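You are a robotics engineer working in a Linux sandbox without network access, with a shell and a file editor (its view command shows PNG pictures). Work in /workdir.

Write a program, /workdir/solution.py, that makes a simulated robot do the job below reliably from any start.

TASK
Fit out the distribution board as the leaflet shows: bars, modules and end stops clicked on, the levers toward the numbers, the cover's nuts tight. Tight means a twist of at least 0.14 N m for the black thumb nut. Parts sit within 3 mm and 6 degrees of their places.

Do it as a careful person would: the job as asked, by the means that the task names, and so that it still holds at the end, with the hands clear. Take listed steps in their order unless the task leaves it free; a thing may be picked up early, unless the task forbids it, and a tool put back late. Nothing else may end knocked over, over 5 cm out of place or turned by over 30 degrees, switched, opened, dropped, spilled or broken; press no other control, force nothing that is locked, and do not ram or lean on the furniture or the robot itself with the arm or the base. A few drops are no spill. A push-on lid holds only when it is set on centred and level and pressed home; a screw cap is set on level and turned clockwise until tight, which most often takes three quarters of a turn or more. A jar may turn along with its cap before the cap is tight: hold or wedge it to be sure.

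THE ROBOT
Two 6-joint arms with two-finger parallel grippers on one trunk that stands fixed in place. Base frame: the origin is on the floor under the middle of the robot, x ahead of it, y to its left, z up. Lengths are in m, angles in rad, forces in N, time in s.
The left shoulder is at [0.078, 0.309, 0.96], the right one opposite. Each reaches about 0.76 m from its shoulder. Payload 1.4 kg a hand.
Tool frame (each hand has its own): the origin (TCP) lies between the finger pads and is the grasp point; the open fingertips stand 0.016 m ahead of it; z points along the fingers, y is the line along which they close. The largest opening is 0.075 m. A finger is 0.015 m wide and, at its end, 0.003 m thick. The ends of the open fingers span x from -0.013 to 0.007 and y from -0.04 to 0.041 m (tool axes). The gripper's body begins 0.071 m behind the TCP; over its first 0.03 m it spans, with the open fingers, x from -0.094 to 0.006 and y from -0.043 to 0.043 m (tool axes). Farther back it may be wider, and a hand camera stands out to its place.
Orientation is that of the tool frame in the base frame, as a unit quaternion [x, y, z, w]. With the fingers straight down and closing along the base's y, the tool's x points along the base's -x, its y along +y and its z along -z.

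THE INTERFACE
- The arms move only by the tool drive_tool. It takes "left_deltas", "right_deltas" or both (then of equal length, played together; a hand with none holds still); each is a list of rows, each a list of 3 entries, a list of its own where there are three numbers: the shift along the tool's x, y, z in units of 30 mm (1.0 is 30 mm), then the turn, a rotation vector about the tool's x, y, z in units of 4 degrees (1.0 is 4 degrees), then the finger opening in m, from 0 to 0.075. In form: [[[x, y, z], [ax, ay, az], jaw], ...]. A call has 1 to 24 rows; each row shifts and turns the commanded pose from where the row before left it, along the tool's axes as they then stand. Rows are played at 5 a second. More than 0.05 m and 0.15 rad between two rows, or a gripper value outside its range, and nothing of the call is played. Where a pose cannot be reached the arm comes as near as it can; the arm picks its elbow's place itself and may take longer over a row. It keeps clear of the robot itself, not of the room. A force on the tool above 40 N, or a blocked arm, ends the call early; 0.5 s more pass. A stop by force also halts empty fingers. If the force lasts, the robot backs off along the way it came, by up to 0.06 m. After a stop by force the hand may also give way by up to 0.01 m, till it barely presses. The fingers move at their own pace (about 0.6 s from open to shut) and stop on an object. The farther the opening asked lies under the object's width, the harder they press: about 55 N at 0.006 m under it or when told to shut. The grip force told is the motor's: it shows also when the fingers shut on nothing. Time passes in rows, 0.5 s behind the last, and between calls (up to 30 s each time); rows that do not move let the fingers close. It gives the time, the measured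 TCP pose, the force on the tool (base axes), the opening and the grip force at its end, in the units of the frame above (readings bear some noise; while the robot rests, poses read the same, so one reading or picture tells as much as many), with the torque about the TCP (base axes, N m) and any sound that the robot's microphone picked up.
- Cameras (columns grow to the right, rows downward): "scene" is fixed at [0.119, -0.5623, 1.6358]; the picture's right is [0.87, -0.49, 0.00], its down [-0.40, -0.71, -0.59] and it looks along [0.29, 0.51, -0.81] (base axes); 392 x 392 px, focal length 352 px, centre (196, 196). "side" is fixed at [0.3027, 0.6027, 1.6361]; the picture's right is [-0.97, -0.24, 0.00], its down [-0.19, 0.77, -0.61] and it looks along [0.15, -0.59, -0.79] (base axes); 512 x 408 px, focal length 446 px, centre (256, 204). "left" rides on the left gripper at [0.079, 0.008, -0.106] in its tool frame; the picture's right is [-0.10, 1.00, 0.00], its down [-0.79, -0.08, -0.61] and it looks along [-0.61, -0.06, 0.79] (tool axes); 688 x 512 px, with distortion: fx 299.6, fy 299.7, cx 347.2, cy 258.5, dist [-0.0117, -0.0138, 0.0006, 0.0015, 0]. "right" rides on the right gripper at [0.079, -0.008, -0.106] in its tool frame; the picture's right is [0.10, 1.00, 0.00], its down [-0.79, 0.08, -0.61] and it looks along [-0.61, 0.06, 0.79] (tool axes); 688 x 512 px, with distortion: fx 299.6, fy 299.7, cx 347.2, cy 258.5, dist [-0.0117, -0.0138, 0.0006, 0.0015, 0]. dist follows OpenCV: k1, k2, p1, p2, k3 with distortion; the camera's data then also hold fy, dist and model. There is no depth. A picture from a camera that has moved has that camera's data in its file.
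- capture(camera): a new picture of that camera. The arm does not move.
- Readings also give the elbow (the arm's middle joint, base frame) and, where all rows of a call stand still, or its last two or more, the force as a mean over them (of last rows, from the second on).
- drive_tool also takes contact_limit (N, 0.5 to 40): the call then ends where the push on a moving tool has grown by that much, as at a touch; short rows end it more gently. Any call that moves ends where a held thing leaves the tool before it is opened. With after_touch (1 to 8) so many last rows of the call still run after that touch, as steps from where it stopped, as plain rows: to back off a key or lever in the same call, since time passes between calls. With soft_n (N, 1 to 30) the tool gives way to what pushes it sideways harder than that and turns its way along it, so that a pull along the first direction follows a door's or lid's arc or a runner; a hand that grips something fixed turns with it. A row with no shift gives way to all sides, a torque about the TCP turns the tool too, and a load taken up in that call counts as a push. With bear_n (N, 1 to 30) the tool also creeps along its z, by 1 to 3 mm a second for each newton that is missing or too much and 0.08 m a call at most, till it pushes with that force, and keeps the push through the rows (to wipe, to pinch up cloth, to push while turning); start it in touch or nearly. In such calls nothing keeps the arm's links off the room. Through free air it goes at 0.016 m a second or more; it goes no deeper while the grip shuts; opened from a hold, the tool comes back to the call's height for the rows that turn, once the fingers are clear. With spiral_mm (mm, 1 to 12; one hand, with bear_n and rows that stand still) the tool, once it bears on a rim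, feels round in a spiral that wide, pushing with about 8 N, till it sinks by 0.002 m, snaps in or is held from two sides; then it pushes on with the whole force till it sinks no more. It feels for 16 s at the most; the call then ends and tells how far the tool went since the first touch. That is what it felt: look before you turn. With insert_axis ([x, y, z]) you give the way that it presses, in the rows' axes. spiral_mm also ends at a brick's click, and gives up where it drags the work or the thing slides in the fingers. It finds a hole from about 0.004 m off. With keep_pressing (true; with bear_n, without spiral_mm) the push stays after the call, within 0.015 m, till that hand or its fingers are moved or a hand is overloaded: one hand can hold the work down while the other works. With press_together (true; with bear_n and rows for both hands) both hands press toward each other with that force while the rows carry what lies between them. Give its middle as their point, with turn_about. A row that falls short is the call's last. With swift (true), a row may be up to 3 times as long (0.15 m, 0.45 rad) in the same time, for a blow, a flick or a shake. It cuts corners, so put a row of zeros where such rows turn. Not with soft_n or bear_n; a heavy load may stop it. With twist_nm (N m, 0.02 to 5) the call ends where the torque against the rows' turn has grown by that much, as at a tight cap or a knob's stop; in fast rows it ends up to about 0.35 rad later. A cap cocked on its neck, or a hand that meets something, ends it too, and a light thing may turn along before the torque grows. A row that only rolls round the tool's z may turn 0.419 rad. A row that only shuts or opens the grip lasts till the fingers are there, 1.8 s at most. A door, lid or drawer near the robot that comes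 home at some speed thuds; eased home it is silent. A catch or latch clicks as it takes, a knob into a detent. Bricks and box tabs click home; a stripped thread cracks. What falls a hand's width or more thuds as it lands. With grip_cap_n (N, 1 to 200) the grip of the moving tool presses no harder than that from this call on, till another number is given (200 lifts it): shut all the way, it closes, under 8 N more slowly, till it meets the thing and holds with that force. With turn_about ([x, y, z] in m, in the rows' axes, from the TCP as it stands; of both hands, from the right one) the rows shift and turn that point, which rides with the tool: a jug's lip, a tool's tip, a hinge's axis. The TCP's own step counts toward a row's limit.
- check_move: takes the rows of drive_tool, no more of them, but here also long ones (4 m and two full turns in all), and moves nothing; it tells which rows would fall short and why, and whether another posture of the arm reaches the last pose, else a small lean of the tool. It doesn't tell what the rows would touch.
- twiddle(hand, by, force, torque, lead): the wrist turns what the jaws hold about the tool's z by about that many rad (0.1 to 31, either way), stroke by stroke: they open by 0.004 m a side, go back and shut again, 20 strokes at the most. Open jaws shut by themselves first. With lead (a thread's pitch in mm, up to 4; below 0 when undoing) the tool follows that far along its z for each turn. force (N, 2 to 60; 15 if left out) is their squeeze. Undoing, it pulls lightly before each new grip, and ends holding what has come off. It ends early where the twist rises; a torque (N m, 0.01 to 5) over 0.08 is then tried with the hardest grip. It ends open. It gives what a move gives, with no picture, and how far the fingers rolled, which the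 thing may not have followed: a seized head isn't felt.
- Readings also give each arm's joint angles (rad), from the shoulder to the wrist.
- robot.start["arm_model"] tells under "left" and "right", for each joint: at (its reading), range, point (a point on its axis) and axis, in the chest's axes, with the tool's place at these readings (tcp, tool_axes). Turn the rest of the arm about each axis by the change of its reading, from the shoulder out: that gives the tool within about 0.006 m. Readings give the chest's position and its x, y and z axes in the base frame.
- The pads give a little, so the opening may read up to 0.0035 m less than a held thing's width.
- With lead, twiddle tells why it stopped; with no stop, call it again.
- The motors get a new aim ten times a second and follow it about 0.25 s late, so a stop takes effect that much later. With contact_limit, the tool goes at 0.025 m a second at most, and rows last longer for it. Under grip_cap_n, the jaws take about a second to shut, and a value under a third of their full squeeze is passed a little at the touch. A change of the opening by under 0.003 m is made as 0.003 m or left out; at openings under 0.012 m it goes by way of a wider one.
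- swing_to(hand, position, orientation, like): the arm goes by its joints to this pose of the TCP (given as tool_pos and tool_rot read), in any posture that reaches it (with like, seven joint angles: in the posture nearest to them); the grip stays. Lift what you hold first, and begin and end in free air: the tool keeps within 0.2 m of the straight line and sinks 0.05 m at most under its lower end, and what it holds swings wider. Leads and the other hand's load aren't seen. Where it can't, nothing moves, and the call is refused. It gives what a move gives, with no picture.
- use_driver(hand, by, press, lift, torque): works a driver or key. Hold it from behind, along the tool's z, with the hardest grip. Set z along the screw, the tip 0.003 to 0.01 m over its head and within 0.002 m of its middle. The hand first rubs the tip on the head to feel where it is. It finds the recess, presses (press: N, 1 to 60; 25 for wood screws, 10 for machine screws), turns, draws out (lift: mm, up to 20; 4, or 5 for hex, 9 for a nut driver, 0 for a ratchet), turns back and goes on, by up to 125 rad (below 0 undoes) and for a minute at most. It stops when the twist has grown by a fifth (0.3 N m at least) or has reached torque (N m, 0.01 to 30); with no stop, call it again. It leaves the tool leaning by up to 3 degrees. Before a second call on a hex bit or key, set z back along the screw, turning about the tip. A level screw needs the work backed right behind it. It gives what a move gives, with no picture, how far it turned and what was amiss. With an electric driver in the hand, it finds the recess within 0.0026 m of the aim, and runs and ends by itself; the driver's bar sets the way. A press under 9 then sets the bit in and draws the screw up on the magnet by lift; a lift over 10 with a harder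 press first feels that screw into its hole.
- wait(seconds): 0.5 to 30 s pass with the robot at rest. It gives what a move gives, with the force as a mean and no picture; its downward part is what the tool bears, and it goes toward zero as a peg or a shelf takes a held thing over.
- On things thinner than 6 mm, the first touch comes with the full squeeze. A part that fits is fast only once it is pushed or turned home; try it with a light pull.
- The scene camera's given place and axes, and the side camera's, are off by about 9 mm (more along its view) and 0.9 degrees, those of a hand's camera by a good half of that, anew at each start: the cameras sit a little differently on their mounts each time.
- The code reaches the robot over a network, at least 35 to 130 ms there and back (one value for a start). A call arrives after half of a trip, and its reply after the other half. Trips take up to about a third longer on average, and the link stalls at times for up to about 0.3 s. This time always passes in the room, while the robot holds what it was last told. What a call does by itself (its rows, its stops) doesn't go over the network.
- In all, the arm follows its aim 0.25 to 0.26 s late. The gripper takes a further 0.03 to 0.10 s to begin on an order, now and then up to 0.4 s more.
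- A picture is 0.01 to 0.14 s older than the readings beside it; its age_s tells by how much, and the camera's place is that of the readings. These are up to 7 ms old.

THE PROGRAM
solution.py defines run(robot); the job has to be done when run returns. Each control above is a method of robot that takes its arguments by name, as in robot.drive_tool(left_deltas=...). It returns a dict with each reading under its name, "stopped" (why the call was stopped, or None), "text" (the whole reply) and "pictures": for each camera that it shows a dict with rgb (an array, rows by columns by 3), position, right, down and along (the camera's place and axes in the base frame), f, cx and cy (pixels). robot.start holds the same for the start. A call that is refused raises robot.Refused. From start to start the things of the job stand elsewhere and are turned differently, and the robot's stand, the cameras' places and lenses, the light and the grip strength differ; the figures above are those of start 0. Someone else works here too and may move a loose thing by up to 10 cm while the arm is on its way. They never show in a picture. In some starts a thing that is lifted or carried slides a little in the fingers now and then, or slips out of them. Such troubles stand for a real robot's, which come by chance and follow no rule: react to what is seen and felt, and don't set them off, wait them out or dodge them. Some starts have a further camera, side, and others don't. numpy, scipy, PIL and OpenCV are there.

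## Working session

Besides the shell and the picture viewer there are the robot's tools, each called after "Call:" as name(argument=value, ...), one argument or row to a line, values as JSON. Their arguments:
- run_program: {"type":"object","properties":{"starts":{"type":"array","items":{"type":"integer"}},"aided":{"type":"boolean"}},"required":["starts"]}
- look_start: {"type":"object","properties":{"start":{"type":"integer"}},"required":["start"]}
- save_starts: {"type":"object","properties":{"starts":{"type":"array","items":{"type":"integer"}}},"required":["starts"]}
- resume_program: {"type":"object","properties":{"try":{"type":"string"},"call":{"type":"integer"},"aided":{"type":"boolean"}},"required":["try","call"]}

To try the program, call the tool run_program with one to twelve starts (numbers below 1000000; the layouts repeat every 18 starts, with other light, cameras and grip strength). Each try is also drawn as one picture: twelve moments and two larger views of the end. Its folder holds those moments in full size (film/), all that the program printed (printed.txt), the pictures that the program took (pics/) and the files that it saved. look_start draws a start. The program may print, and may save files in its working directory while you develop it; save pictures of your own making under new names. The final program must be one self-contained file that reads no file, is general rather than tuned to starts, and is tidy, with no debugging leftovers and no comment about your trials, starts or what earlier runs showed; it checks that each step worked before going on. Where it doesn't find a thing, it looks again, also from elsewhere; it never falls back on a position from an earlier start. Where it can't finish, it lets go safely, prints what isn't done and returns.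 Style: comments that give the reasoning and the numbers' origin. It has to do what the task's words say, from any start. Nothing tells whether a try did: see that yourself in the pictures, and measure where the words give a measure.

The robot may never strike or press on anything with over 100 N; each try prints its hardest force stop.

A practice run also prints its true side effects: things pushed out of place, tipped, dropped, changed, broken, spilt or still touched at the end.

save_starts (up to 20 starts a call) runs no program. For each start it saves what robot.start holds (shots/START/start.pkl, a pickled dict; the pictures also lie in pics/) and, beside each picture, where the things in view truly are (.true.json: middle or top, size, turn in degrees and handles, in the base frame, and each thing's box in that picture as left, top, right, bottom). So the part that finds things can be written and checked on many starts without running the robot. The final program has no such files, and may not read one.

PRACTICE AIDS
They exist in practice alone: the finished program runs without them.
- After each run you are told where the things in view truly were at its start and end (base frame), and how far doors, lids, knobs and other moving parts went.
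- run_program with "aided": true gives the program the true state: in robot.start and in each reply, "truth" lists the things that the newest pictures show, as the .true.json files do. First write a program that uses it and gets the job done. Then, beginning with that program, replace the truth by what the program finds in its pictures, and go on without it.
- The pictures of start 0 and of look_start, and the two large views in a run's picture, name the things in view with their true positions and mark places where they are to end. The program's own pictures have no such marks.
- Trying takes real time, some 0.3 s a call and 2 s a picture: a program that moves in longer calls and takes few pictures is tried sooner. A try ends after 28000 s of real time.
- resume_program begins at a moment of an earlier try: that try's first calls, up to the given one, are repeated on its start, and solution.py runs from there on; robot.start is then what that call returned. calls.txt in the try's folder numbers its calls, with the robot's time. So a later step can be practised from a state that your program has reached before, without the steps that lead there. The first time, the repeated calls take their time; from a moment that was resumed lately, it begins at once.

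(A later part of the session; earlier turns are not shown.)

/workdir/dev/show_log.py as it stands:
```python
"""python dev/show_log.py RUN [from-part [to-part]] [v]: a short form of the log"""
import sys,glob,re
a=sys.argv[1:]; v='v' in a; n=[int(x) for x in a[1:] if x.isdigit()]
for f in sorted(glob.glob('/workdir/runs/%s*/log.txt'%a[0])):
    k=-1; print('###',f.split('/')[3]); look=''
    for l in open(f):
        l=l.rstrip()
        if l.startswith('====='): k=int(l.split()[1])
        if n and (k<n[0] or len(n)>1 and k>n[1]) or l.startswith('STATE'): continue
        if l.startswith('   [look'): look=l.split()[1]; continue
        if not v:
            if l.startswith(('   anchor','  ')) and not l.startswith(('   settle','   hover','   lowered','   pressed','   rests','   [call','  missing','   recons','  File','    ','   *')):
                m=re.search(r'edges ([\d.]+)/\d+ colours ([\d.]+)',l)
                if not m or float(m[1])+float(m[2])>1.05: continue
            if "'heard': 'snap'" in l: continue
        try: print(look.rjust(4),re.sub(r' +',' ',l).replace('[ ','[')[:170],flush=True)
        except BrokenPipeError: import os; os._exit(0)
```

Call:
run_program(
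  starts=[0,2,3,5,6,8,9,17],
  aided=true,
)

```text
start 0: the program ran to its end; ended at 1028 s after 655 calls; force stops 0; side effects: none; picture: runs/041_start0/film.png
truly, at the start (base frame, m): black cable entry middle [0.532, 0.367, 0.751], turned 145.0 degrees; black cable entry middle [0.541, -0.219, 0.751], turned 108.0 degrees; copper busbar middle [0.313, 0.073, 0.743], turned 101.0 degrees; board cover middle [0.676, -0.035, 0.771], turned -90.0 degrees; wide red main switch middle [0.365, 0.316, 0.758], turned -139.0 degrees; wide black leakage breaker middle [0.715, -0.26, 0.758], turned -85.0 degrees; yellow band breaker middle [0.575, 0.161, 0.778], turned -102.0 degrees; blue band breaker middle [0.343, 0.208, 0.778], turned -68.0 degrees; blue band breaker middle [0.594, -0.281, 0.778], turned -103.0 degrees; red band breaker middle [0.461, -0.242, 0.778], turned -87.0 degrees; green band breaker middle [0.472, 0.216, 0.778], turned -72.0 degrees; red band breaker middle [0.443, 0.141, 0.778], turned -90.0 degrees; green band breaker middle [0.424, -0.332, 0.778], turned -103.0 degrees; plain blank module middle [0.581, -0.366, 0.749], turned 35.0 degrees; grey end stop middle [0.691, 0.212, 0.745], turned -42.0 degrees; black thumb nut middle [0.381, 0.091, 0.747], turned 96.0 degrees
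truly, at the end (base frame, m): black cable entry middle [0.407, 0.02, 0.755], turned 90.0 degrees; black cable entry middle [0.407, -0.1, 0.755], turned -90.0 degrees; copper busbar middle [0.313, 0.073, 0.743], turned 101.0 degrees; board cover middle [0.676, -0.035, 0.771], turned -90.0 degrees; wide red main switch middle [0.485, 0.05, 0.785], turned -91.0 degrees; wide black leakage breaker middle [0.485, 0.014, 0.785], turned -90.0 degrees; yellow band breaker middle [0.485, -0.013, 0.785], turned -91.0 degrees; blue band breaker middle [0.485, -0.031, 0.785], turned -90.0 degrees; blue band breaker middle [0.485, -0.049, 0.785], turned -90.0 degrees; red band breaker middle [0.485, -0.067, 0.785], turned -90.0 degrees; green band breaker middle [0.485, -0.121, 0.785], turned -89.0 degrees; red band breaker middle [0.485, -0.103, 0.785], turned -90.0 degrees; green band breaker middle [0.485, -0.085, 0.785], turned -90.0 degrees; plain blank module middle [0.581, -0.366, 0.749], turned 35.0 degrees; grey end stop middle [0.691, 0.212, 0.745], turned -42.0 degrees; black thumb nut middle [0.381, 0.091, 0.747], turned 96.0 degrees

start 2: the program ran to its end; ended at 1391 s after 982 calls; force stops 1, the hardest at 40 N; side effects: board busbar is still touched; picture: runs/041_start2/film.png
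truly, at the start (base frame, m): black cable entry middle [0.374, 0.367, 0.751], turned 3.0 degrees; black cable entry middle [0.346, -0.332, 0.751], turned -145.0 degrees; copper busbar middle [0.528, -0.023, 0.748], turned -90.0 degrees; board cover middle [0.668, -0.044, 0.771], turned -91.0 degrees; wide red main switch middle [0.466, 0.326, 0.758], turned 146.0 degrees; wide black leakage breaker middle [0.687, -0.342, 0.758], turned -114.0 degrees; yellow band breaker middle [0.544, 0.169, 0.778], turned -88.0 degrees; blue band breaker middle [0.435, 0.218, 0.778], turned -85.0 degrees; blue band breaker middle [0.556, -0.306, 0.778], turned -73.0 degrees; red band breaker middle [0.394, -0.23, 0.778], turned -90.0 degrees; green band breaker middle [0.544, 0.225, 0.778], turned -63.0 degrees; red band breaker middle [0.375, 0.14, 0.778], turned -92.0 degrees; green band breaker middle [0.374, -0.278, 0.778], turned -92.0 degrees; plain blank module middle [0.552, -0.25, 0.775], turned -80.0 degrees; grey end stop middle [0.741, 0.245, 0.745], turned -106.0 degrees; black thumb nut middle [0.67, 0.238, 0.747], turned 4.0 degrees
truly, at the end (base frame, m): black cable entry middle [0.407, 0.02, 0.755], turned -90.0 degrees; black cable entry middle [0.407, -0.1, 0.755], turned -90.0 degrees; copper busbar middle [0.448, -0.066, 0.805], turned 90.0 degrees; board cover middle [0.668, -0.044, 0.771], turned -91.0 degrees; wide red main switch middle [0.485, 0.05, 0.785], turned -91.0 degrees; wide black leakage breaker middle [0.485, 0.014, 0.785], turned -90.0 degrees; yellow band breaker middle [0.485, -0.013, 0.785], turned -90.0 degrees; blue band breaker middle [0.485, -0.031, 0.785], turned -90.0 degrees; blue band breaker middle [0.485, -0.049, 0.785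], turned -90.0 degrees; red band breaker middle [0.485, -0.067, 0.785], turned -90.0 degrees; green band breaker middle [0.485, -0.121, 0.785], turned -90.0 degrees; red band breaker middle [0.485, -0.103, 0.785], turned -90.0 degrees; green band breaker middle [0.485, -0.085, 0.785], turned -90.0 degrees; plain blank module middle [0.485, -0.139, 0.782], turned 90.0 degrees; grey end stop middle [0.485, 0.073, 0.767], turned 89.0 degrees; black thumb nut middle [0.67, 0.238, 0.747], turned 4.0 degrees
EXC

start 3: the program ran to its end; ended at 401 s after 290 calls; force stops 0; side effects: board earth is still touched; picture: runs/041_start3/film.png
truly, at the start (base frame, m): black cable entry middle [0.421, 0.22, 0.751], turned 25.0 degrees; black cable entry middle [0.501, -0.472, 0.751], turned 170.0 degrees; copper busbar middle [0.439, -0.119, 0.743], turned -85.0 degrees; board cover middle [0.722, -0.133, 0.771], turned -86.0 degrees; wide red main switch middle [0.749, 0.105, 0.758], turned 38.0 degrees; wide black leakage breaker middle [0.644, -0.482, 0.758], turned -76.0 degrees; yellow band breaker middle [0.626, 0.073, 0.778], turned -90.0 degrees; blue band breaker middle [0.436, 0.1, 0.778], turned -92.0 degrees; blue band breaker middle [0.623, -0.368, 0.778], turned -81.0 degrees; red band breaker middle [0.488, -0.323, 0.778], turned -99.0 degrees; green band breaker middle [0.615, 0.154, 0.778], turned -66.0 degrees; red band breaker middle [0.496, 0.05, 0.778], turned -84.0 degrees; green band breaker middle [0.456, -0.384, 0.778], turned -83.0 degrees; plain blank module middle [0.78, -0.388, 0.749], turned -127.0 degrees; grey end stop middle [0.631, 0.25, 0.745], turned 103.0 degrees; black thumb nut middle [0.556, 0.226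, 0.747], turned -139.0 degrees
truly, at the end (base frame, m): black cable entry middle [0.501, -0.472, 0.751], turned 170.0 degrees; copper busbar middle [0.439, -0.119, 0.743], turned -85.0 degrees; board cover middle [0.722, -0.133, 0.771], turned -86.0 degrees; wide red main switch middle [0.749, 0.105, 0.758], turned 38.0 degrees; wide black leakage breaker middle [0.644, -0.482, 0.758], turned -76.0 degrees; yellow band breaker middle [0.626, 0.073, 0.778], turned -90.0 degrees; blue band breaker middle [0.436, 0.1, 0.778], turned -92.0 degrees; blue band breaker middle [0.623, -0.368, 0.778], turned -81.0 degrees; red band breaker middle [0.488, -0.323, 0.778], turned -99.0 degrees; green band breaker middle [0.615, 0.154, 0.778], turned -66.0 degrees; red band breaker middle [0.496, 0.05, 0.778], turned -84.0 degrees; green band breaker middle [0.456, -0.384, 0.778], turned -83.0 degrees; plain blank module middle [0.78, -0.388, 0.749], turned -127.0 degrees; grey end stop middle [0.631, 0.25, 0.745], turned 103.0 degrees; black thumb nut middle [0.556, 0.226, 0.747], turned -139.0 degrees; grey end stop middle [0.422, -0.451, 0.745], turned -41.0 degrees
EXC

start 5: the program ran to its end; ended at 423 s after 245 calls; force stops 0; side effects: none; picture: runs/041_start5/film.png
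truly, at the start (base frame, m): black cable entry middle [0.488, 0.306, 0.751], turned -152.0 degrees; black cable entry middle [0.667, -0.323, 0.751], turned 83.0 degrees; copper busbar middle [0.303, -0.063, 0.743], turned 97.0 degrees; board cover middle [0.682, -0.049, 0.771], turned -88.0 degrees; wide red main switch middle [0.735, 0.225, 0.758], turned -168.0 degrees; wide black leakage breaker middle [0.499, -0.363, 0.758], turned 15.0 degrees; yellow band breaker middle [0.55, 0.136, 0.778], turned -100.0 degrees; blue band breaker middle [0.433, 0.234, 0.778], turned -85.0 degrees; blue band breaker middle [0.616, -0.281, 0.778], turned -88.0 degrees; red band breaker middle [0.432, -0.224, 0.778], turned -109.0 degrees; green band breaker middle [0.539, 0.207, 0.778], turned -72.0 degrees; red band breaker middle [0.425, 0.183, 0.778], turned -95.0 degrees; green band breaker middle [0.455, -0.288, 0.778], turned -89.0 degrees; plain blank module middle [0.54, -0.236, 0.775], turned -93.0 degrees; grey end stop middle [0.65, 0.167, 0.745], turned -81.0 degrees; black thumb nut middle [0.307, 0.049, 0.747], turned 23.0 degrees
truly, at the end (base frame, m): black cable entry middle [0.407, 0.02, 0.755], turned 90.0 degrees; black cable entry middle [0.652, -0.322, 0.747], turned 85.0 degrees; copper busbar middle [0.303, -0.063, 0.743], turned 97.0 degrees; board cover middle [0.682, -0.049, 0.771], turned -88.0 degrees; wide red main switch middle [0.735, 0.225, 0.758], turned -168.0 degrees; wide black leakage breaker middle [0.483, -0.367, 0.758], turned 16.0 degrees; yellow band breaker middle [0.55, 0.136, 0.778], turned -100.0 degrees; blue band breaker middle [0.433, 0.234, 0.778], turned -85.0 degrees; blue band breaker middle [0.616, -0.281, 0.778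], turned -88.0 degrees; red band breaker middle [0.432, -0.224, 0.778], turned -109.0 degrees; green band breaker middle [0.539, 0.207, 0.778], turned -72.0 degrees; red band breaker middle [0.425, 0.183, 0.778], turned -95.0 degrees; green band breaker middle [0.455, -0.288, 0.778], turned -89.0 degrees; plain blank module middle [0.54, -0.236, 0.775], turned -93.0 degrees; grey end stop middle [0.65, 0.167, 0.745], turned -81.0 degrees; black thumb nut middle [0.307, 0.049, 0.747], turned 23.0 degrees

start 6: the program ran to its end; ended at 854 s after 529 calls; force stops 0; side effects: none; picture: runs/041_start6/film.png
truly, at the start (base frame, m): black cable entry middle [0.45, 0.359, 0.751], turned -178.0 degrees; black cable entry middle [0.599, -0.262, 0.751], turned 146.0 degrees; copper busbar middle [0.435, 0.017, 0.748], turned -75.0 degrees; board cover middle [0.676, 0.019, 0.771], turned 83.0 degrees; wide red main switch middle [0.669, 0.294, 0.758], turned -98.0 degrees; wide black leakage breaker middle [0.701, -0.226, 0.758], turned 17.0 degrees; yellow band breaker middle [0.583, 0.211, 0.778], turned -83.0 degrees; blue band breaker middle [0.398, 0.244, 0.778], turned -90.0 degrees; blue band breaker middle [0.591, -0.175, 0.778], turned -97.0 degrees; red band breaker middle [0.45, -0.184, 0.778], turned -83.0 degrees; green band breaker middle [0.516, 0.254, 0.778], turned -88.0 degrees; red band breaker middle [0.427, 0.205, 0.778], turned -83.0 degrees; green band breaker middle [0.423, -0.235, 0.778], turned -97.0 degrees; plain blank module middle [0.319, -0.117, 0.749], turned -159.0 degrees; grey end stop middle [0.449, 0.455, 0.745], turned -9.0 degrees; black thumb nut middle [0.339, 0.35, 0.747], turned 158.0 degrees
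truly, at the end (base frame, m): black cable entry middle [0.407, 0.07, 0.755], turned 90.0 degrees; black cable entry middle [0.407, -0.05, 0.755], turned -91.0 degrees; copper busbar middle [0.319, 0.433, 0.743], turned 90.0 degrees; board cover middle [0.676, 0.019, 0.771], turned 83.0 degrees; wide red main switch middle [0.485, 0.1, 0.785], turned -90.0 degrees; wide black leakage breaker middle [0.485, 0.064, 0.785], turned -90.0 degrees; yellow band breaker middle [0.485, 0.037, 0.785], turned -91.0 degrees; blue band breaker middle [0.318, 0.151, 0.778], turned -180.0 degrees; blue band breaker middle [0.591, -0.175, 0.778], turned -97.0 degrees; red band breaker middle [0.45, -0.184, 0.778], turned -83.0 degrees; green band breaker middle [0.516, 0.254, 0.778], turned -88.0 degrees; red band breaker middle [0.427, 0.205, 0.778], turned -83.0 degrees; green band breaker middle [0.423, -0.235, 0.778], turned -97.0 degrees; plain blank module middle [0.319, -0.117, 0.749], turned -159.0 degrees; grey end stop middle [0.449, 0.455, 0.745], turned -9.0 degrees; black thumb nut middle [0.339, 0.35, 0.747], turned 158.0 degrees

start 8: the program ran to its end; ended at 439 s after 261 calls; force stops 0; side effects: board entry1 on the floor; picture: runs/041_start8/film.png
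truly, at the start (base frame, m): black cable entry middle [0.441, 0.386, 0.751], turned -167.0 degrees; black cable entry middle [0.72, -0.318, 0.751], turned -52.0 degrees; copper busbar middle [0.444, -0.032, 0.748], turned 90.0 degrees; board cover middle [0.689, 0.05, 0.771], turned 91.0 degrees; wide red main switch middle [0.631, 0.365, 0.758], turned 56.0 degrees; wide black leakage breaker middle [0.719, -0.206, 0.758], turned 60.0 degrees; yellow band breaker middle [0.536, 0.158, 0.778], turned -78.0 degrees; blue band breaker middle [0.394, 0.251, 0.778], turned -114.0 degrees; blue band breaker middle [0.59, -0.296, 0.778], turned -89.0 degrees; red band breaker middle [0.426, -0.248, 0.778], turned -84.0 degrees; green band breaker middle [0.515, 0.207, 0.778], turned -89.0 degrees; red band breaker middle [0.393, 0.174, 0.778], turned -65.0 degrees; green band breaker middle [0.479, -0.336, 0.778], turned -72.0 degrees; plain blank module middle [0.605, -0.223, 0.749], turned 152.0 degrees; grey end stop middle [0.491, 0.278, 0.745], turned 16.0 degrees; black thumb nut middle [0.75, 0.234, 0.747], turned 170.0 degrees
truly, at the end (base frame, m): black cable entry middle [0.407, 0.02, 0.755], turned 90.0 degrees; black cable entry middle [0.311, -0.069, 0.011], turned 25.0 degrees; copper busbar middle [0.318, 0.339, 0.743], turned 90.0 degrees; board cover middle [0.689, 0.05, 0.771], turned 91.0 degrees; wide red main switch middle [0.631, 0.365, 0.758], turned 56.0 degrees; wide black leakage breaker middle [0.719, -0.206, 0.758], turned 60.0 degrees; yellow band breaker middle [0.536, 0.158, 0.778], turned -78.0 degrees; blue band breaker middle [0.394, 0.251, 0.778], turned -114.0 degrees; blue band breaker middle [0.59, -0.296, 0.778], turned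 -89.0 degrees; red band breaker middle [0.426, -0.248, 0.778], turned -84.0 degrees; green band breaker middle [0.515, 0.207, 0.778], turned -89.0 degrees; red band breaker middle [0.393, 0.174, 0.778], turned -65.0 degrees; green band breaker middle [0.479, -0.336, 0.778], turned -72.0 degrees; plain blank module middle [0.605, -0.223, 0.749], turned 152.0 degrees; grey end stop middle [0.491, 0.278, 0.745], turned 16.0 degrees; black thumb nut middle [0.75, 0.234, 0.747], turned 170.0 degrees

start 9: the program ran to its end; ended at 1417 s after 1018 calls; force stops 0; side effects: board busbar is still touched; picture: runs/041_start9/film.png
truly, at the start (base frame, m): black cable entry middle [0.324, 0.104, 0.751], turned -179.0 degrees; black cable entry middle [0.337, -0.346, 0.751], turned 68.0 degrees; copper busbar middle [0.52, -0.102, 0.75], turned -90.0 degrees; board cover middle [0.679, -0.026, 0.771], turned -96.0 degrees; wide red main switch middle [0.398, 0.391, 0.758], turned 157.0 degrees; wide black leakage breaker middle [0.541, -0.375, 0.758], turned -133.0 degrees; yellow band breaker middle [0.531, 0.167, 0.778], turned -98.0 degrees; blue band breaker middle [0.39, 0.226, 0.778], turned -111.0 degrees; blue band breaker middle [0.545, -0.29, 0.778], turned -89.0 degrees; red band breaker middle [0.345, -0.221, 0.778], turned -68.0 degrees; green band breaker middle [0.513, 0.239, 0.778], turned -74.0 degrees; red band breaker middle [0.36, 0.151, 0.778], turned -82.0 degrees; green band breaker middle [0.432, -0.28, 0.778], turned -89.0 degrees; plain blank module middle [0.648, -0.237, 0.749], turned 152.0 degrees; grey end stop middle [0.691, 0.183, 0.745], turned -100.0 degrees; black thumb nut middle [0.596, 0.32, 0.747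], turned 115.0 degrees
truly, at the end (base frame, m): black cable entry middle [0.407, 0.02, 0.755], turned 90.0 degrees; black cable entry middle [0.407, -0.1, 0.755], turned -90.0 degrees; copper busbar middle [0.448, -0.068, 0.796], turned -90.0 degrees; board cover middle [0.679, -0.026, 0.771], turned -96.0 degrees; wide red main switch middle [0.485, 0.05, 0.785], turned -90.0 degrees; wide black leakage breaker middle [0.485, 0.014, 0.785], turned -90.0 degrees; yellow band breaker middle [0.485, -0.013, 0.785], turned -89.0 degrees; blue band breaker middle [0.485, -0.031, 0.785], turned -90.0 degrees; blue band breaker middle [0.485, -0.049, 0.785], turned -90.0 degrees; red band breaker middle [0.485, -0.067, 0.785], turned -90.0 degrees; green band breaker middle [0.485, -0.121, 0.785], turned -90.0 degrees; red band breaker middle [0.485, -0.103, 0.785], turned -89.0 degrees; green band breaker middle [0.485, -0.085, 0.785], turned -90.0 degrees; plain blank module middle [0.485, -0.139, 0.782], turned -90.0 degrees; grey end stop middle [0.485, 0.073, 0.767], turned 90.0 degrees; black thumb nut middle [0.596, 0.32, 0.747], turned 115.0 degrees
EXC

start 17: the program ran to its end; ended at 724 s after 395 calls; force stops 0; side effects: none; picture: runs/041_start17/film.png
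truly, at the start (base frame, m): black cable entry middle [0.343, 0.105, 0.751], turned -138.0 degrees; black cable entry middle [0.446, -0.351, 0.751], turned 168.0 degrees; copper busbar middle [0.523, 0.006, 0.749], turned -85.0 degrees; board cover middle [0.676, -0.031, 0.771], turned -89.0 degrees; wide red main switch middle [0.747, 0.276, 0.758], turned 58.0 degrees; wide black leakage breaker middle [0.744, -0.324, 0.758], turned -104.0 degrees; yellow band breaker middle [0.578, 0.16, 0.778], turned -72.0 degrees; blue band breaker middle [0.443, 0.252, 0.778], turned -103.0 degrees; blue band breaker middle [0.542, -0.336, 0.778], turned -88.0 degrees; red band breaker middle [0.477, -0.242, 0.778], turned -76.0 degrees; green band breaker middle [0.603, 0.225, 0.778], turned -110.0 degrees; red band breaker middle [0.405, 0.172, 0.778], turned -111.0 degrees; green band breaker middle [0.438, -0.29, 0.778], turned -88.0 degrees; plain blank module middle [0.342, -0.359, 0.749], turned -132.0 degrees; grey end stop middle [0.603, 0.346, 0.745], turned -31.0 degrees; black thumb nut middle [0.333, 0.331, 0.747], turned -117.0 degrees
truly, at the end (base frame, m): black cable entry middle [0.407, 0.02, 0.755], turned -90.0 degrees; black cable entry middle [0.407, -0.101, 0.755], turned -90.0 degrees; copper busbar middle [0.426, 0.414, 0.743], turned -31.0 degrees; board cover middle [0.681, -0.001, 0.771], turned -89.0 degrees; wide red main switch middle [0.485, 0.05, 0.785], turned -90.0 degrees; wide black leakage breaker middle [0.186, 0.118, 0.064], turned -140.0 degrees; yellow band breaker middle [0.578, 0.16, 0.778], turned -72.0 degrees; blue band breaker middle [0.443, 0.252, 0.778], turned -103.0 degrees; blue band breaker middle [0.542, -0.336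, 0.778], turned -88.0 degrees; red band breaker middle [0.477, -0.242, 0.778], turned -76.0 degrees; green band breaker middle [0.603, 0.225, 0.778], turned -110.0 degrees; red band breaker middle [0.405, 0.172, 0.778], turned -111.0 degrees; green band breaker middle [0.438, -0.29, 0.778], turned -88.0 degrees; plain blank module middle [0.342, -0.359, 0.749], turned -132.0 degrees; grey end stop middle [0.603, 0.346, 0.745], turned -31.0 degrees; black thumb nut middle [0.333, 0.331, 0.747], turned -117.0 degrees
```

```bash
cd /workdir; cat > dev/st.sh <<'EOF'
for d in /workdir/runs/$1*; do echo "$(basename $d): $(grep '=====' $d/log.txt | tail -1) | $(grep -E 'GAVE|END|wall|Error|Watchdog$' $d/log.txt | grep -v 'if not' | tr '\n' ' ' | cut -c1-200)"; done
EOF
bash dev/st.sh $(ls runs | tail -1 | cut -c1-3)
```

```text
041_start0: ===== 13 blank module | GAVE UP blank module END t=1028 calls 655 wall 1578 cpu 202 
041_start17: ===== 5 leakage breaker | GAVE UP leakage breaker END t=724 calls 395 wall 1379 cpu 378 
041_start2: ===== 16 busbar | lib.Watchdog wall 2165 cpu 206 
041_start3: ===== 1 green bar | lib.Watchdog wall 724 cpu 68 
041_start5: ===== 3 cable entry | GAVE UP cable entry END t=423 calls 245 wall 888 cpu 215 
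041_start6: ===== 7 blue breaker | GAVE UP blue breaker END t=854 calls 529 wall 1463 cpu 258 
041_start8: ===== 3 cable entry | GAVE UP cable entry END t=439 calls 261 wall 909 cpu 165 
041_start9: ===== 16 busbar | lib.Watchdog wall 2291 cpu 232 
```

```bash
cd /workdir; for s in 0 2 3 5 6 8 9 17; do echo "## $s"; grep -E "^=====|^[a-z]+[a-z ]*: |slid|\[call.*(stop|thud|left the)|reconsid" runs/041_start$s/log.txt | cut -c1-130 | awk '/^=====/{h=$0; next} {if(h){print h; h=""} print}' | uniq -c | head -24; done
```

```text
## 0
      1    reconsidered leakage breaker main switch 1.3378780606710872
      1 ===== 5 leakage breaker
      1 leakage breaker: the leakage breaker is not where it was
      1 ===== 13 blank module
      5 blank module: the blank module is not where it was
## 2
      1 ===== 5 leakage breaker
      1    [call 270 drive_tool] stopped in row 6 (right hand): the force on the tool passed its limit at 40 N (the readings are from afte
      1 leakage breaker: the right arm was stopped: stopped in row 6 (right hand): the force on the tool passed its limit at 40 N (the rea
      1 ===== 6 yellow breaker
      1 yellow breaker: the fingers do not get round the yellow breaker
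      1 ===== 14 end stop
      1    * slid [-2.5 -0.2 -4.5][-0.4  3.5 -0. ] 0.30 0.62
      1    * slid [ 9.  -0.4 -1.6][0.8 5.9 0.1] 0.21 0.57
      1    * slid [-5.4  0.1  2.5][ -0.1 -11.5  -0.4] 0.38 0.68
      1 ===== 16 busbar
      1    * slid [-0.  -0.1 -0.6][-0.1 -3.8  0.1] 0.57 0.67
      2 busbar: the busbar does not go in
## 3
      1 ===== 0 blue bar
      1    * slid [ 1.6 -0.2  2.8][-0.8  3.4  0.2] 0.64 0.76
      1 ===== 1 green bar
      2 green bar: the green bar does not go in
## 5
      1 ===== 1 green bar
      1 green bar: the green bar is not where it was
      1 ===== 3 cable entry
      1 cable entry: the cable entry is not where it was
      8 cable entry: there is no way to bring the cable entry to its seat
## 6
      1 ===== 5 leakage breaker
      1    reconsidered leakage breaker leakage breaker 1.3361463152505997
      1 ===== 6 yellow breaker
      1 yellow breaker: the yellow breaker has slipped from the left hand
      1    [call 319 drive_tool] stopped in row 1 (left hand): the held thing left the tool; the commanded pose is now the measured one {'
      1 ===== 7 blue breaker
      3 blue breaker: the fingers do not get round the blue breaker
      5 blue breaker: the jaws have missed the blank module
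      1 blue breaker: the blank module is not where it was
## 8
      1 ===== 3 cable entry
      1    [call 162 drive_tool] None {'heard': 'thud, thud'}
      1 cable entry: the cable entry is not where it was
## 9
      1    reconsidered leakage breaker leakage breaker 1.5361815292369752
      1 ===== 14 end stop
      1    * slid [ 0.2  0.7 -1.4][ 1.3  0.1 -0.1] 0.52 0.65
      1 ===== 15 end stop
      1    * slid [ 7.7 -0.2  4.5][ 0.4 -2.  -0.6] 0.51 0.95
      1    * slid [-9.1 -0.  -2.8][-0.2  2.1 -0.1] 0.57 0.96
      1    * slid [ 8.1 -0.   4.7][-0.1 -2.5  0. ] 0.57 0.96
      1    * slid [-8.3 -0.  -4.2][0.1 2.4 0.1] 0.56 0.92
      1    * slid [ -5.6  -0.  -10.2][-0.1 -2.5  0. ] 0.39 0.64
      1    * slid [ 5.8 -0.   9.1][-0.1  0.2 -0.2] 0.16 0.92
      1    * slid [ 8.1 -0.   4.8][-0.1 -2.6  0.1] 0.54 0.95
      1    * slid [-8.3 -0.  -3.7][-0.2  3.2 -0.3] 0.45 0.87
      1    * slid [ 8.  -0.   4.7][-0.1 -3.   0.1] 0.51 0.95
      1    * slid [-8.1  0.  -4.2][ 0.2  2.9 -0.2] 0.59 0.94
      1    * slid [7.7 0.  5. ][-0.2 -3.   0.3] 0.52 0.79
      1    * slid [-8.1  0.  -4.4][-0.2  3.1 -0.3] 0.47 0.88
      1    * slid [ 8.  -0.   4.6][-0.1 -2.9  0.1] 0.48 0.95
      1    * slid [-8.1 -0.  -4.3][ 0.3  2.8 -0.2] 0.59 0.95
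      1    * slid [ 7.9 -0.   4.6][-0.2 -2.8  0.3] 0.51 0.78
      1    * slid [-8.  -0.  -4.4][ 0.2  2.8 -0.2] 0.58 0.95
      1 ===== 16 busbar
      2 busbar: the busbar does not go in
      1    * slid [ 0.  -0.1 -0.9][-0.6 -7.8 -0.1] 0.50 0.62
## 17
      1 ===== 5 leakage breaker
      1    [call 234 drive_tool] None {'heard': 'thud'}
      1 leakage breaker: the leakage breaker is not where it was
      3 leakage breaker: the jaws have missed the leakage breaker
      2 leakage breaker: the leakage breaker is not where it was
      1    reconsidered leakage breaker leakage breaker 1.0216172013572962
      3 leakage breaker: the jaws have missed the leakage breaker
```

```bash
cd /workdir; python dev/show_log.py 041_start0 13 13 v | grep -v -E "^ *[0-9]* +(cover|[a-z]+ [a-z]+|busbar) \[" | head -30; python dev/show_log.py 041_start0 5 5 v | head -14;  python dev/show_log.py 041_start5 1 3 v | grep -v -E "^ *[0-9]* +(cover|[a-z]+ [a-z]+|busbar) \[" | grep -B8 -A3 "not where" | head -40
```

```text
### 041_start0
     ===== 13 blank module
     PLAN blank module piR50/45 fiR40/45 1.2 t=806 call 529 cpu 144
      anchor 0.00/0 [0. 0. 0.] [0. 0. 0.]
 532  locate blank module edges 0.78/144 colours 0.52 shown 1.00 [-2.131 -1.883 -0.991] [-0.134 0.042 -0.595]
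 532  anchor 0.00/0 [0. 0. 0.] [0. 0. 0.]
 534  locate blank module edges 0.43/62 colours 0.20 shown 0.83 [0.672 0.173 0.662] [0.037 0.071 -0.107]
 534  locate blank module edges 0.29/87 colours 0.23 shown 0.88 [2.949 3.977 0.384] [0.03 0.045 24.822]
 534 blank module: the blank module is not where it was
 534 SURVEY
 534  missing []
 534 PLAN blank module piR50/45 fiR40/45 1.4 t=844 call 555 cpu 155
 534  anchor 0.00/0 [0. 0. 0.] [0. 0. 0.]
 557  locate blank module edges 0.77/149 colours 0.50 shown 1.00 [-1.665 1.578 -0.331] [-0.14 -0.037 -0.204]
 557  anchor 0.00/0 [0. 0. 0.] [0. 0. 0.]
 559  locate blank module edges 0.38/64 colours 0.22 shown 0.83 [0.495 -0.114 0.407] [0.033 0.039 0.028]
 559  locate blank module edges 0.36/56 colours 0.24 shown 0.88 [-2.359 -8.258 0.286] [0.024 0.023 0.599]
 559 blank module: the blank module is not where it was
 559 SURVEY
 559  missing []
 559 PLAN blank module piR50/45 fiR40/45 1.2 t=889 call 580 cpu 164
 559  anchor 0.00/0 [0. 0. 0.] [0. 0. 0.]
 582  locate blank module edges 0.78/144 colours 0.51 shown 1.00 [-1.757 1.779 -0.417] [-0.152 -0.03 -0.14 ]
 582  anchor 0.00/0 [0. 0. 0.] [0. 0. 0.]
 584  locate blank module edges 0.41/61 colours 0.21 shown 0.83 [0.605 -0.877 0.262] [0.025 0.031 0.305]
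 584  locate blank module edges 0.26/57 colours 0.23 shown 0.85 [-0.867 -7.241 0.157] [0.02 0.023 1.516]
 584 blank module: the blank module is not where it was
 584 SURVEY
 584  missing []
 584 PLAN blank module piR50/45 fiR40/45 1.7 t=931 call 605 cpu 182
### 041_start0
     ===== 5 leakage breaker
     PLAN leakage breaker piL40/45 seL50/45 piL20/45 fiL20/45 1.9 t=357 call 217 cpu 92
      anchor 0.00/0 [0. 0. 0.] [0. 0. 0.]
 219  locate leakage breaker edges 0.06/371 colours 0.00 shown 1.00 [0.035 -0.211 -0.045] [-0.007 -0.001 0.644]
 219  locate leakage breaker edges 0.07/356 colours 0.00 shown 1.00 [-9.056 -0.792 -0.23 ] [0.004 0.003 -8.098]
 219 leakage breaker: the leakage breaker is not where it was
 219 SURVEY
 219  cover [0.675 -0.045 0.77 ] 1.75
 219  blue breaker [0.589 -0.29 0.778] 1.69
 219  blue breaker [0.347 0.203 0.778] 1.65
 219  green breaker [0.419 -0.338 0.778] 1.66
 219  red breaker [0.457 -0.248 0.778] 1.62
 219  red breaker [0.445 0.135 0.778] 1.63
### 041_start5
     ===== 1 green bar
     PLAN green bar piL20/22 ofL66/22 taR35/12 fiR20/12 2.4 t=103 call 61 cpu 52
      anchor 0.61/325 [1.035 -0.33 -0.441] [-0.042 0.057 -0.06 ]
  65  locate green bar edges 0.37/111 colours 0.49 shown 1.00 [-5.075 -2.77 0.063] [0.005 0.011 -1.716]
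  65  locate green bar edges 0.51/111 colours 0.62 shown 1.00 [4.036 -18.456 0.044] [-0.007 0.008 -1.547]
  65 green bar: the green bar is not where it was
  65 SURVEY
  65  missing []
  65 PLAN green bar piR20/22 ofR52/22 taL45/12 seL10/12 piR20/12 fiR20/12 3.1 t=148 call 87 cpu 64
--
 176 PLAN cable entry drR20/0! inf t=291 call 176 cpu 88
 176  anchor 0.00/0 [0. 0. 0.] [0. 0. 0.]
 179  locate cable entry edges 0.75/115 colours 0.81 shown 1.00 [-0.389 1.939 -2.046] [0.023 0.133 0.914]
 179  settle 3 [0.726 -1.394 1.439] miss 1.6 room 0.32 [-8.8 0.7 0.8]
 179  anchor 0.00/0 [0. 0. 0.] [0. 0. 0.]
 186  locate cable entry edges 0.03/125 colours 0.00 shown 0.87 [-10.124 -4.906 -0.012] [-0.002 0.004 5.261]
 186  locate cable entry edges 0.03/134 colours 0.00 shown 0.97 [-0.055 -1.075 0.036] [-0.005 -0.001 0.889]
 186  locate cable entry edges 0.03/125 colours 0.00 shown 0.87 [-10.124 -4.906 -0.012] [-0.002 0.004 5.261]
 186 cable entry: the cable entry is not where it was
 186 SURVEY
 186  missing []
 186 cable entry: there is no way to bring the cable entry to its seat
```

```bash
cd /workdir; python dev/looks.py 041_start0 532 534; cp tmp/a.png tmp/b.png; python dev/looks.py 041_start5 179 186; python -c "
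import cv2,numpy as np
cv2.imwrite('tmp/a.png',np.vstack([cv2.imread('tmp/b.png'),cv2.imread('tmp/a.png')]))"
```

```text
(no output)
```

View /workdir/tmp/a.png

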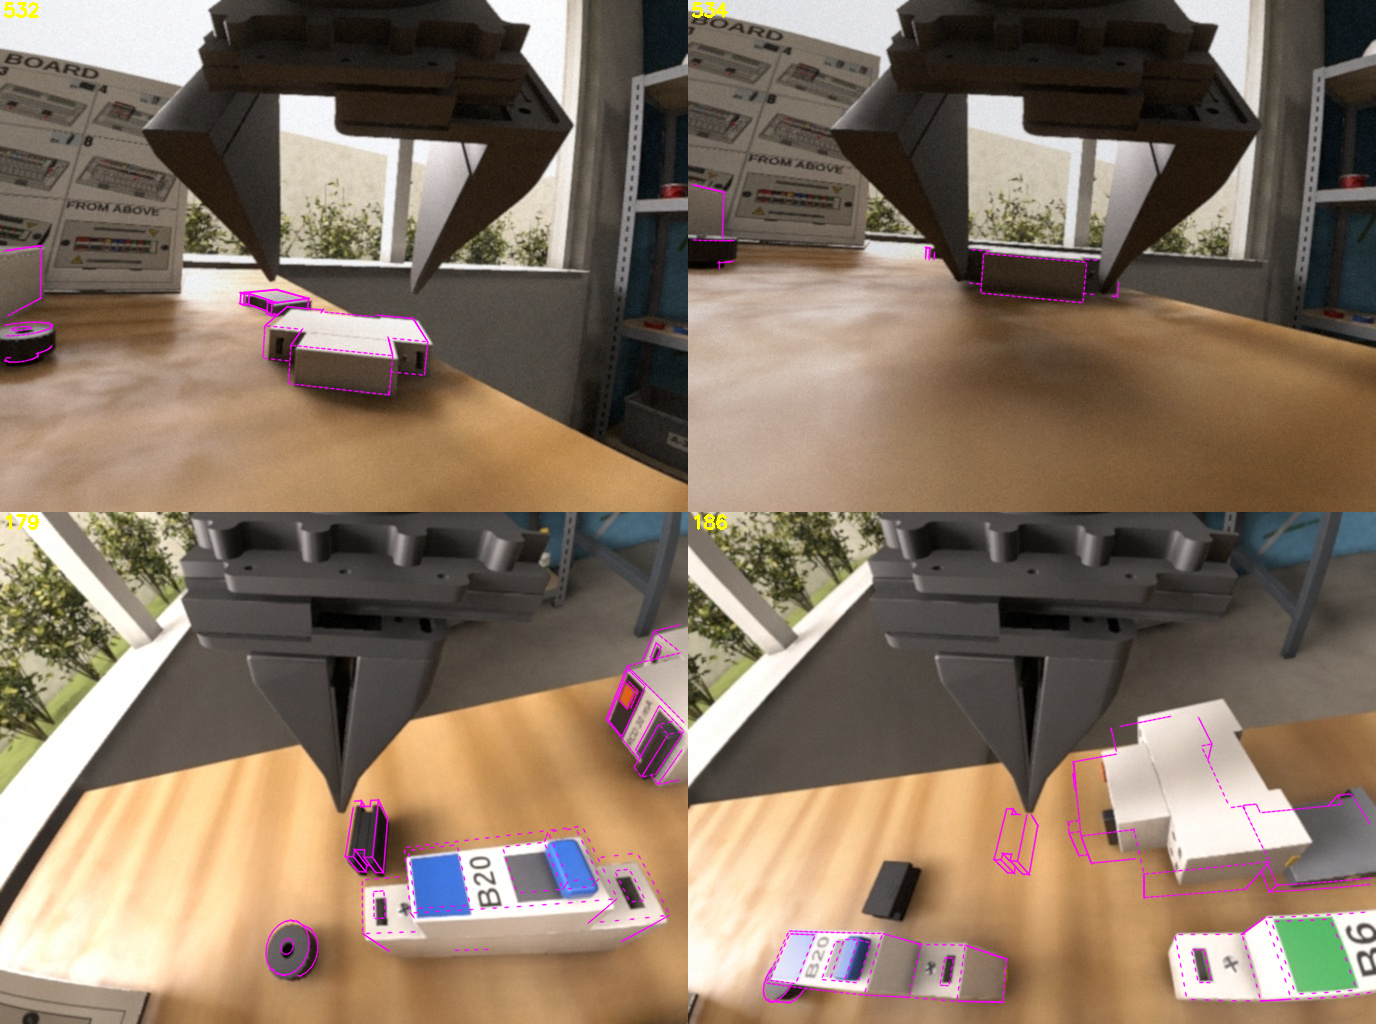

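```bash
cd /workdir; F='^ *[0-9]* +(cover|[a-z]+ [a-z]+|busbar) \['; python dev/show_log.py 041_start8 3 3 v | grep -v -E "$F" | head -22; python dev/show_log.py 041_start17 5 5 v | grep -v -E "$F" | head -50
```

```text
### 041_start8
     ===== 3 cable entry
     PLAN cable entry piR50/32 seR50/32 piR0/14 fiR0/14 2.3 t=239 call 145 cpu 92
      anchor 0.00/0 [0. 0. 0.] [0. 0. 0.]
 148  locate cable entry edges 0.90/57 colours 0.75 shown 1.00 [0.897 1.128 -1.059] [0.005 0.091 -1.129]
 148  anchor 0.00/0 [0. 0. 0.] [0. 0. 0.]
 150  locate cable entry edges 0.39/44 colours 0.77 shown 1.00 [-2.171 0.311 0.008] [0.009 0.015 0.159]
 150  settle 5 [-4.115 -0.257 -5.479] miss 5.6 room 0.27 [-16.6 3.5 0.9]
 150  closed 31.2 on 32.0 miss [4.421 1.511 0.84 ]
 150  anchor 0.00/0 [0. 0. 0.] [0. 0. 0.]
 150  held cable entry edges 0.94/0 colours 0.77 shown 0.98 [1.4 -0.1 0.8][0.1 -0.1 -0.2] wide 0.94 [1.5 -0.1 0.6][0.2 -0.7 -0.7]
 158 PLAN cable entry seR49/32 piR0/14 fiR0/14 1.4 t=258 call 158 cpu 94
 158  [call 159 drive_tool] None {'right hand out of reach, approached as far as the arm can': "row 18 (row 18: the arm would meet the robot's body; short by 0.004 m and 0.017
 158  anchor 0.70/450 [0.905 0.085 2.811] [-0.109 -0.465 0.043]
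 158  held cable entry edges 0.88/0 colours 0.89 shown 0.98 [1.5 -0.2 0.7][0.1 0.2 -0.2] wide 0.92 [1.4 0. 0.6][-0.2 0.4 -0.5]
 160  [call 161 drive_tool] None {'right hand out of reach, approached as far as the arm can': "row 2 (row 2: the arm would meet the robot's body; short by 0.016 m and 0.035 r
 160  [call 162 drive_tool] None {'heard': 'thud, thud'}
 160  anchor 0.74/450 [-0.238 -0.037 -0.315] [-0.092 -0.036 0.026]
 164  locate cable entry edges 0.02/77 colours 0.00 shown 0.75 [0.474 -0.293 0.003] [-0. 0.001 0.319]
 164  locate cable entry edges 0.05/68 colours 0.00 shown 0.54 [-5.106 6.687 -0.003] [-0. -0.001 4.996]
 164 cable entry: the cable entry is not where it was
 164 SURVEY
### 041_start17
     ===== 5 leakage breaker
     PLAN leakage breaker piR50/46 seR50/46 piR40/45 seR50/45 piR20/45 fiR20/45 3.4 t=333 call 216 cpu 93
      anchor 0.00/0 [0. 0. 0.] [0. 0. 0.]
 218  locate leakage breaker edges 0.84/165 colours 0.72 shown 1.00 [-1.277 -2.993 -4.312] [-0.209 0.309 -0.515]
 218  anchor 0.00/0 [0. 0. 0.] [0. 0. 0.]
 220  locate leakage breaker edges 0.52/92 colours 0.30 shown 0.91 [1.281 0.482 0.337] [-0.005 0.042 0.857]
 220  closed 45.6 on 46.0 miss [0.137 0.597 -0.297]
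 220  anchor 0.00/0 [0. 0. 0.] [0. 0. 0.]
 220  held leakage breaker edges 0.51/0 colours 0.31 shown 0.93 [-1.1 -0.1 -0.7][0.2 -0. -0. ] wide 0.56 [-1.8 -0.2 0.2][0.6 0.5 0. ]
 228 PLAN leakage breaker seR50/46 piR40/45 seR50/45 piR20/45 fiR20/45 2.9 t=348 call 228 cpu 95
 228  [call 230 drive_tool] None {'right hand out of reach, approached as far as the arm can': "row 12 (row 12: the arm would meet the robot's body; short by 0.011 m and 0.0 r
 228  anchor 0.41/425 [1.931 0.36 4.108] [-0.345 -0.527 0.127]
 228  held leakage breaker edges 0.72/0 colours 0.80 shown 0.93 [-1.1 -0.2 -0.9][0.1 -0.2 -0.1] wide 0.72 [-1.2 -0.1 -0.8][0.2 -0.1 -0. ]
 231  [call 232 drive_tool] None {'right hand out of reach, approached as far as the arm can': "row 1 (row 1: the arm would meet the robot's body; short by 0.005 m and 0.035 r
 231  [call 234 drive_tool] None {'heard': 'thud'}
 231  anchor 0.65/450 [1.233 0.804 4.316] [-0.077 -0.52 0.095]
 235  locate leakage breaker edges 0.07/191 colours 0.01 shown 0.85 [0.193 0.441 -0.004] [-0.001 -0.001 0.415]
 235  locate leakage breaker edges 0.07/192 colours 0.01 shown 0.85 [0.152 0.532 -0.008] [-0.001 -0.001 0.582]
 235 leakage breaker: the leakage breaker is not where it was
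 235 SURVEY
 235  missing []
 235 PLAN leakage breaker piR16/45~-5 seR10/45 piR30/45 fiR60/45 3.7 t=386 call 256 cpu 135
 235  anchor 0.82/450 [-0.92 1.488 -0.294] [0.06 0.146 0.135]
 258  locate leakage breaker edges 0.48/227 colours 0.94 shown 1.00 [6.262 6.703 -3.467] [8.33 5.846 -0.387]
 258 PLAN leakage breaker piL59/36 ofL77/36 taR76/45 fiR30/45 3.5 t=419 call 258 cpu 138
 258  anchor 0.76/392 [-0.879 -1.161 0.469] [0.002 0.093 0.009]
 261  locate leakage breaker edges 0.26/145 colours 0.87 shown 0.70 [2.789 -0.93 -3.205] [1.512 -1.431 1.238]
 261  settle 3 [2.532 -0.165 1.777] miss 2.6 room 0.62 [6.6 -4.9 -1.8]
 261  anchor 0.79/284 [0.987 0.267 -0.119] [-0.012 -0.011 0.033]
 266  locate leakage breaker edges 0.40/87 colours 0.68 shown 0.66 [0.761 0.052 0.272] [1.232 4.113 1.172]
 266  closed 25.5 on 35.6 miss [0.486 -1.986 -0.88 ]
 266 leakage breaker: the jaws have missed the leakage breaker
 266 PLAN leakage breaker piL59/36 ofL77/36 taR70/45 fiR40/45 3.5 t=444 call 273 cpu 141
 266  anchor 0.79/410 [0.135 0.52 0.084] [0.08 0.012 0.086]
 275  locate leakage breaker edges 0.34/95 colours 0.88 shown 0.67 [0.215 0.798 -1.584] [7.569 -4.322 -1.271]
 275  anchor 0.79/274 [0.387 -0.24 0.05 ] [-0.004 -0.031 0.044]
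 277  locate leakage breaker edges 0.35/80 colours 0.65 shown 0.64 [1.283 -0.496 0.921] [1.548 1.878 1.766]
 277  closed 25.5 on 35.6 miss [-0.125 0.012 0.289]
 277 leakage breaker: the jaws have missed the leakage breaker
 277 SURVEY
 277  missing []
 277 PLAN leakage breaker piL40/46~5 ofL48/46 taR46/36 seR0/36 piR20/45 fiR20/45 4.3 t=482 call 300 cpu 222
 277  anchor 0.67/450 [0.029 -1.14 1.136] [0.039 -0.233 0.096]
 302  locate leakage breaker edges 0.30/168 colours 0.82 shown 0.94 [3.004 5.755 -3.494] [-0.894 6.896 -5.208]
 302  settle 3 [0.309 0.018 2.82 ] miss 0.9 room 0.48 [3.9 -4.8 -0.3]
 302  anchor 0.67/370 [-0.343 -0.029 0.067] [0.053 -0.031 0.007]
 307  locate leakage breaker edges 0.20/62 colours 0.75 shown 0.72 [-0.032 -0.493 0.745] [-1.886 1.996 2.101]
 307  closed 35.3 on 46.0 miss [-0.023 -0.082 0.733]
 307 leakage breaker: the jaws have missed the leakage breaker
```

```bash
cd /workdir; cat src/e_kinematics.py; grep -n -A22 "def motors" src/f_calibration.py; grep -h "out of reach" runs/04[01]*/log.txt | cut -c1-260 | head -12
```

```text
# ---------------------------------------------------------------------------
# The arm's geometry, as robot.start["arm_model"] gives it. The functions work
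# on stacks of poses too. `side` is 1 for the left arm and -1 for the right.
# ---------------------------------------------------------------------------
UPPER_ARM, FOREARM, FOREARM_BEND = 0.264, math.hypot(0.245, 0.06), math.atan2(0.06, 0.245)
SHOULDER_OFFSET, WRIST_DROP = 0.02, 0.074
WRIST = np.array([-0.044, 0, -0.1663])  # where the last two axes cross, in the tool frame
DOWN = np.diag([-1.0, 1, -1])  # the tool pointing straight down
LOWEST = np.array([-2.583, -1.536, 0.035, -1.536, 0.035, -2.059])
HIGHEST = np.array([3.019, 2.059, 3.054, 1.536, 3.107, 2.059])
TABLE_Z = 0.74
TABLE = pose((0, 0, TABLE_Z))


def shoulder(side):
    return np.array([0.06, 0.3 * side, 0.96])


def turns(axis, angles):
    """A stack of rotations about the x (0), y (1) or z (2) axis."""
    c, s = np.cos(angles), np.sin(angles)
    R = np.zeros(np.shape(angles) + (3, 3))
    i, j = (axis + 1) % 3, (axis + 2) % 3
    R[..., axis, axis], R[..., i, i], R[..., j, j], R[..., j, i], R[..., i, j] = 1, c, c, s, -s
    return R


def poses(p, R):
    T = np.zeros(np.broadcast_shapes(np.shape(p)[:-1], np.shape(R)[:-2]) + (4, 4))
    T[..., :3, :3], T[..., :3, 3], T[..., 3, 3] = R, p, 1
    return T


def chain(side, q):
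    """The tool's pose, and a point on each joint's axis with that axis."""
    q = np.asarray(q, float)
    R1 = turns(2, -side * q[..., 0])
    R2 = R1 @ turns(1, q[..., 1])
    R3 = R2 @ turns(1, q[..., 2] - math.pi / 2)
    R4 = R3 @ turns(1, q[..., 3] - math.pi / 2)
    R5 = R4 @ turns(0, side * (q[..., 4] - math.pi / 2))
    R6 = R5 @ turns(2, side * q[..., 5]) @ DOWN
    p2 = shoulder(side) + SHOULDER_OFFSET * R1[..., 0]
    p3 = p2 + UPPER_ARM * R2[..., 2]
    p4 = p3 + R3 @ np.array([0.245, 0, 0.06])
    p5 = p4 - WRIST_DROP * R4[..., 2]
    points = np.stack([p2 - SHOULDER_OFFSET * R1[..., 0], p2, p3, p4, p5, p5], -2)
    axes = np.stack([-side * R1[..., 2], R1[..., 1], R1[..., 1], R1[..., 1], side * R4[..., 0], side * R5[..., 2]], -2)
    return poses(p5 - R6 @ WRIST, R6), points, axes


def forward(side, q):
    return chain(side, q)[0]


def jacobian(side, q):
    """Twist of the tool, about the TCP, per radian of each joint."""
    T, points, axes = chain(side, q)
    return np.vstack([np.cross(axes, T[:3, 3] - points).T, axes.T])


def inverse(side, T, zeros=0.0):
    """Joint readings for the poses, and the room left: radians to the nearest limit or to a straight elbow."""
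    R = T[..., :3, :3]
    w = T[..., :3, 3] + R @ WRIST - shoulder(side)
    swing = np.arctan2(w[..., 1], w[..., 0])
    M = turns(2, -swing) @ R @ DOWN
    pitch = np.arctan2(M[..., 0, 2], M[..., 2, 2])
    out = np.hypot(w[..., 0], w[..., 1]) - SHOULDER_OFFSET + WRIST_DROP * np.sin(pitch)
    up = w[..., 2] + WRIST_DROP * np.cos(pitch)
    cosine = (out ** 2 + up ** 2 - UPPER_ARM ** 2 - FOREARM ** 2) / (2 * UPPER_ARM * FOREARM)
    bend = np.arccos(np.clip(cosine, -1, 1))
    q2 = np.arctan2(out, up) - np.arctan2(FOREARM * np.sin(bend), UPPER_ARM + FOREARM * np.cos(bend))
    q3 = bend + FOREARM_BEND
    q = np.stack([-side * swing, q2, q3, pitch + math.pi - q2 - q3,
                  math.pi / 2 + side * np.arcsin(np.clip(-M[..., 1, 2], -1, 1)),
                  side * np.arctan2(M[..., 1, 0], M[..., 1, 1])], -1) - zeros
    straight = np.maximum(cosine, np.cos(np.maximum(q[..., 2] - FOREARM_BEND, 0)))
    room = np.minimum(np.minimum(q - LOWEST, HIGHEST - q).min(-1), 3 * (1 - straight))
    return q, room


LINKS = [Shape([rod(0, 0, 35, (-25, length / MM + 25), "unknown", 8)], 8.0) for length in (WRIST_DROP, FOREARM)]


def links_at(side, T):
    """The wrist's link and the forearm, which come low when the tool lies nearly level."""
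    _, points, axes = chain(side, inverse(side, T)[0])
    return [Body(shape, pose(points[k], frame(axes[1], unit(points[k - 1] - points[k])))) for shape, k in zip(LINKS, (4, 3))]
47:    def motors(self, side, T):
48-        """The motor angles that put the tool truly there, and the room left to the limits."""
49-        aim = T
50-        for _ in range(4):
51-            q, room = self.rough_motors(side, aim)
52-            miss = T @ inv(self.tool(side, q))
53-            if room < -0.1 or norm(apply(miss, T[:3, 3]) - T[:3, 3]) < 0.02 * MM:
54-                break
55-            aim = miss @ aim
56-        return q, room
57-
58-    def move_to(self, side, q):
59-        """Let the remainder fade before a picture from a new posture is used."""
60-        keep, last = self.fading(side, q), np.arange(57)[self.PART[side]][21:]
61-        self.x[last] *= keep
62-        self.P[last] *= keep
63-        self.P[:, last] *= keep
64-        self.P[last, last] += (1 - keep ** 2) * self.ARM_SPREAD[21:] ** 2 + (0.1 * self.ARM_SPREAD[21:]) ** 2
65-        self.seen_at[side] = q
66-
67-    def sensitivity(self, side, q, pivot):
68-        """How the hand twists about the pivot with each unknown."""
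69-        x = self.x[self.PART[side]]
   [call 618 drive_tool] None {'left hand out of reach, approached as far as the arm can': 'row 8 (row 8: the arm would meet the other arm; short by 0.019 m and 0.07 rad)', 'the right forearm leant on something, up to 5 N': ''}
   [call 230 drive_tool] None {'right hand out of reach, approached as far as the arm can': "row 12 (row 12: the arm would meet the robot's body; short by 0.011 m and 0.0 rad)"}
   [call 232 drive_tool] None {'right hand out of reach, approached as far as the arm can': "row 1 (row 1: the arm would meet the robot's body; short by 0.005 m and 0.035 rad)"}
   [call 407 drive_tool] None {'right hand out of reach, approached as far as the arm can': "row 3 (row 3: the arm would meet the robot's body; short by 0.004 m and 0.0 rad)"}
   [call 409 drive_tool] None {'right hand out of reach, approached as far as the arm can': "row 1 (row 1: the arm would meet the robot's body; short by 0.007 m and 0.0 rad)"}
   [call 413 drive_tool] None {'right hand out of reach, approached as far as the arm can': "row 5 (row 5: the arm would meet the robot's body; short by 0.008 m and 0.0 rad)"}
   [call 415 drive_tool] None {'right hand out of reach, approached as far as the arm can': "row 1 (row 1: the arm would meet the robot's body; short by 0.009 m and 0.017 rad)"}
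   [call 419 drive_tool] None {'right hand out of reach, approached as far as the arm can': "row 4 (row 4: the arm would meet the robot's body; short by 0.007 m and 0.0 rad)"}
   [call 421 drive_tool] None {'right hand out of reach, approached as far as the arm can': "row 1 (row 1: the arm would meet the robot's body; short by 0.01 m and 0.017 rad)"}
   [call 159 drive_tool] None {'right hand out of reach, approached as far as the arm can': "row 18 (row 18: the arm would meet the robot's body; short by 0.004 m and 0.017 rad)"}
   [call 161 drive_tool] None {'right hand out of reach, approached as far as the arm can': "row 2 (row 2: the arm would meet the robot's body; short by 0.016 m and 0.035 rad)"}
```

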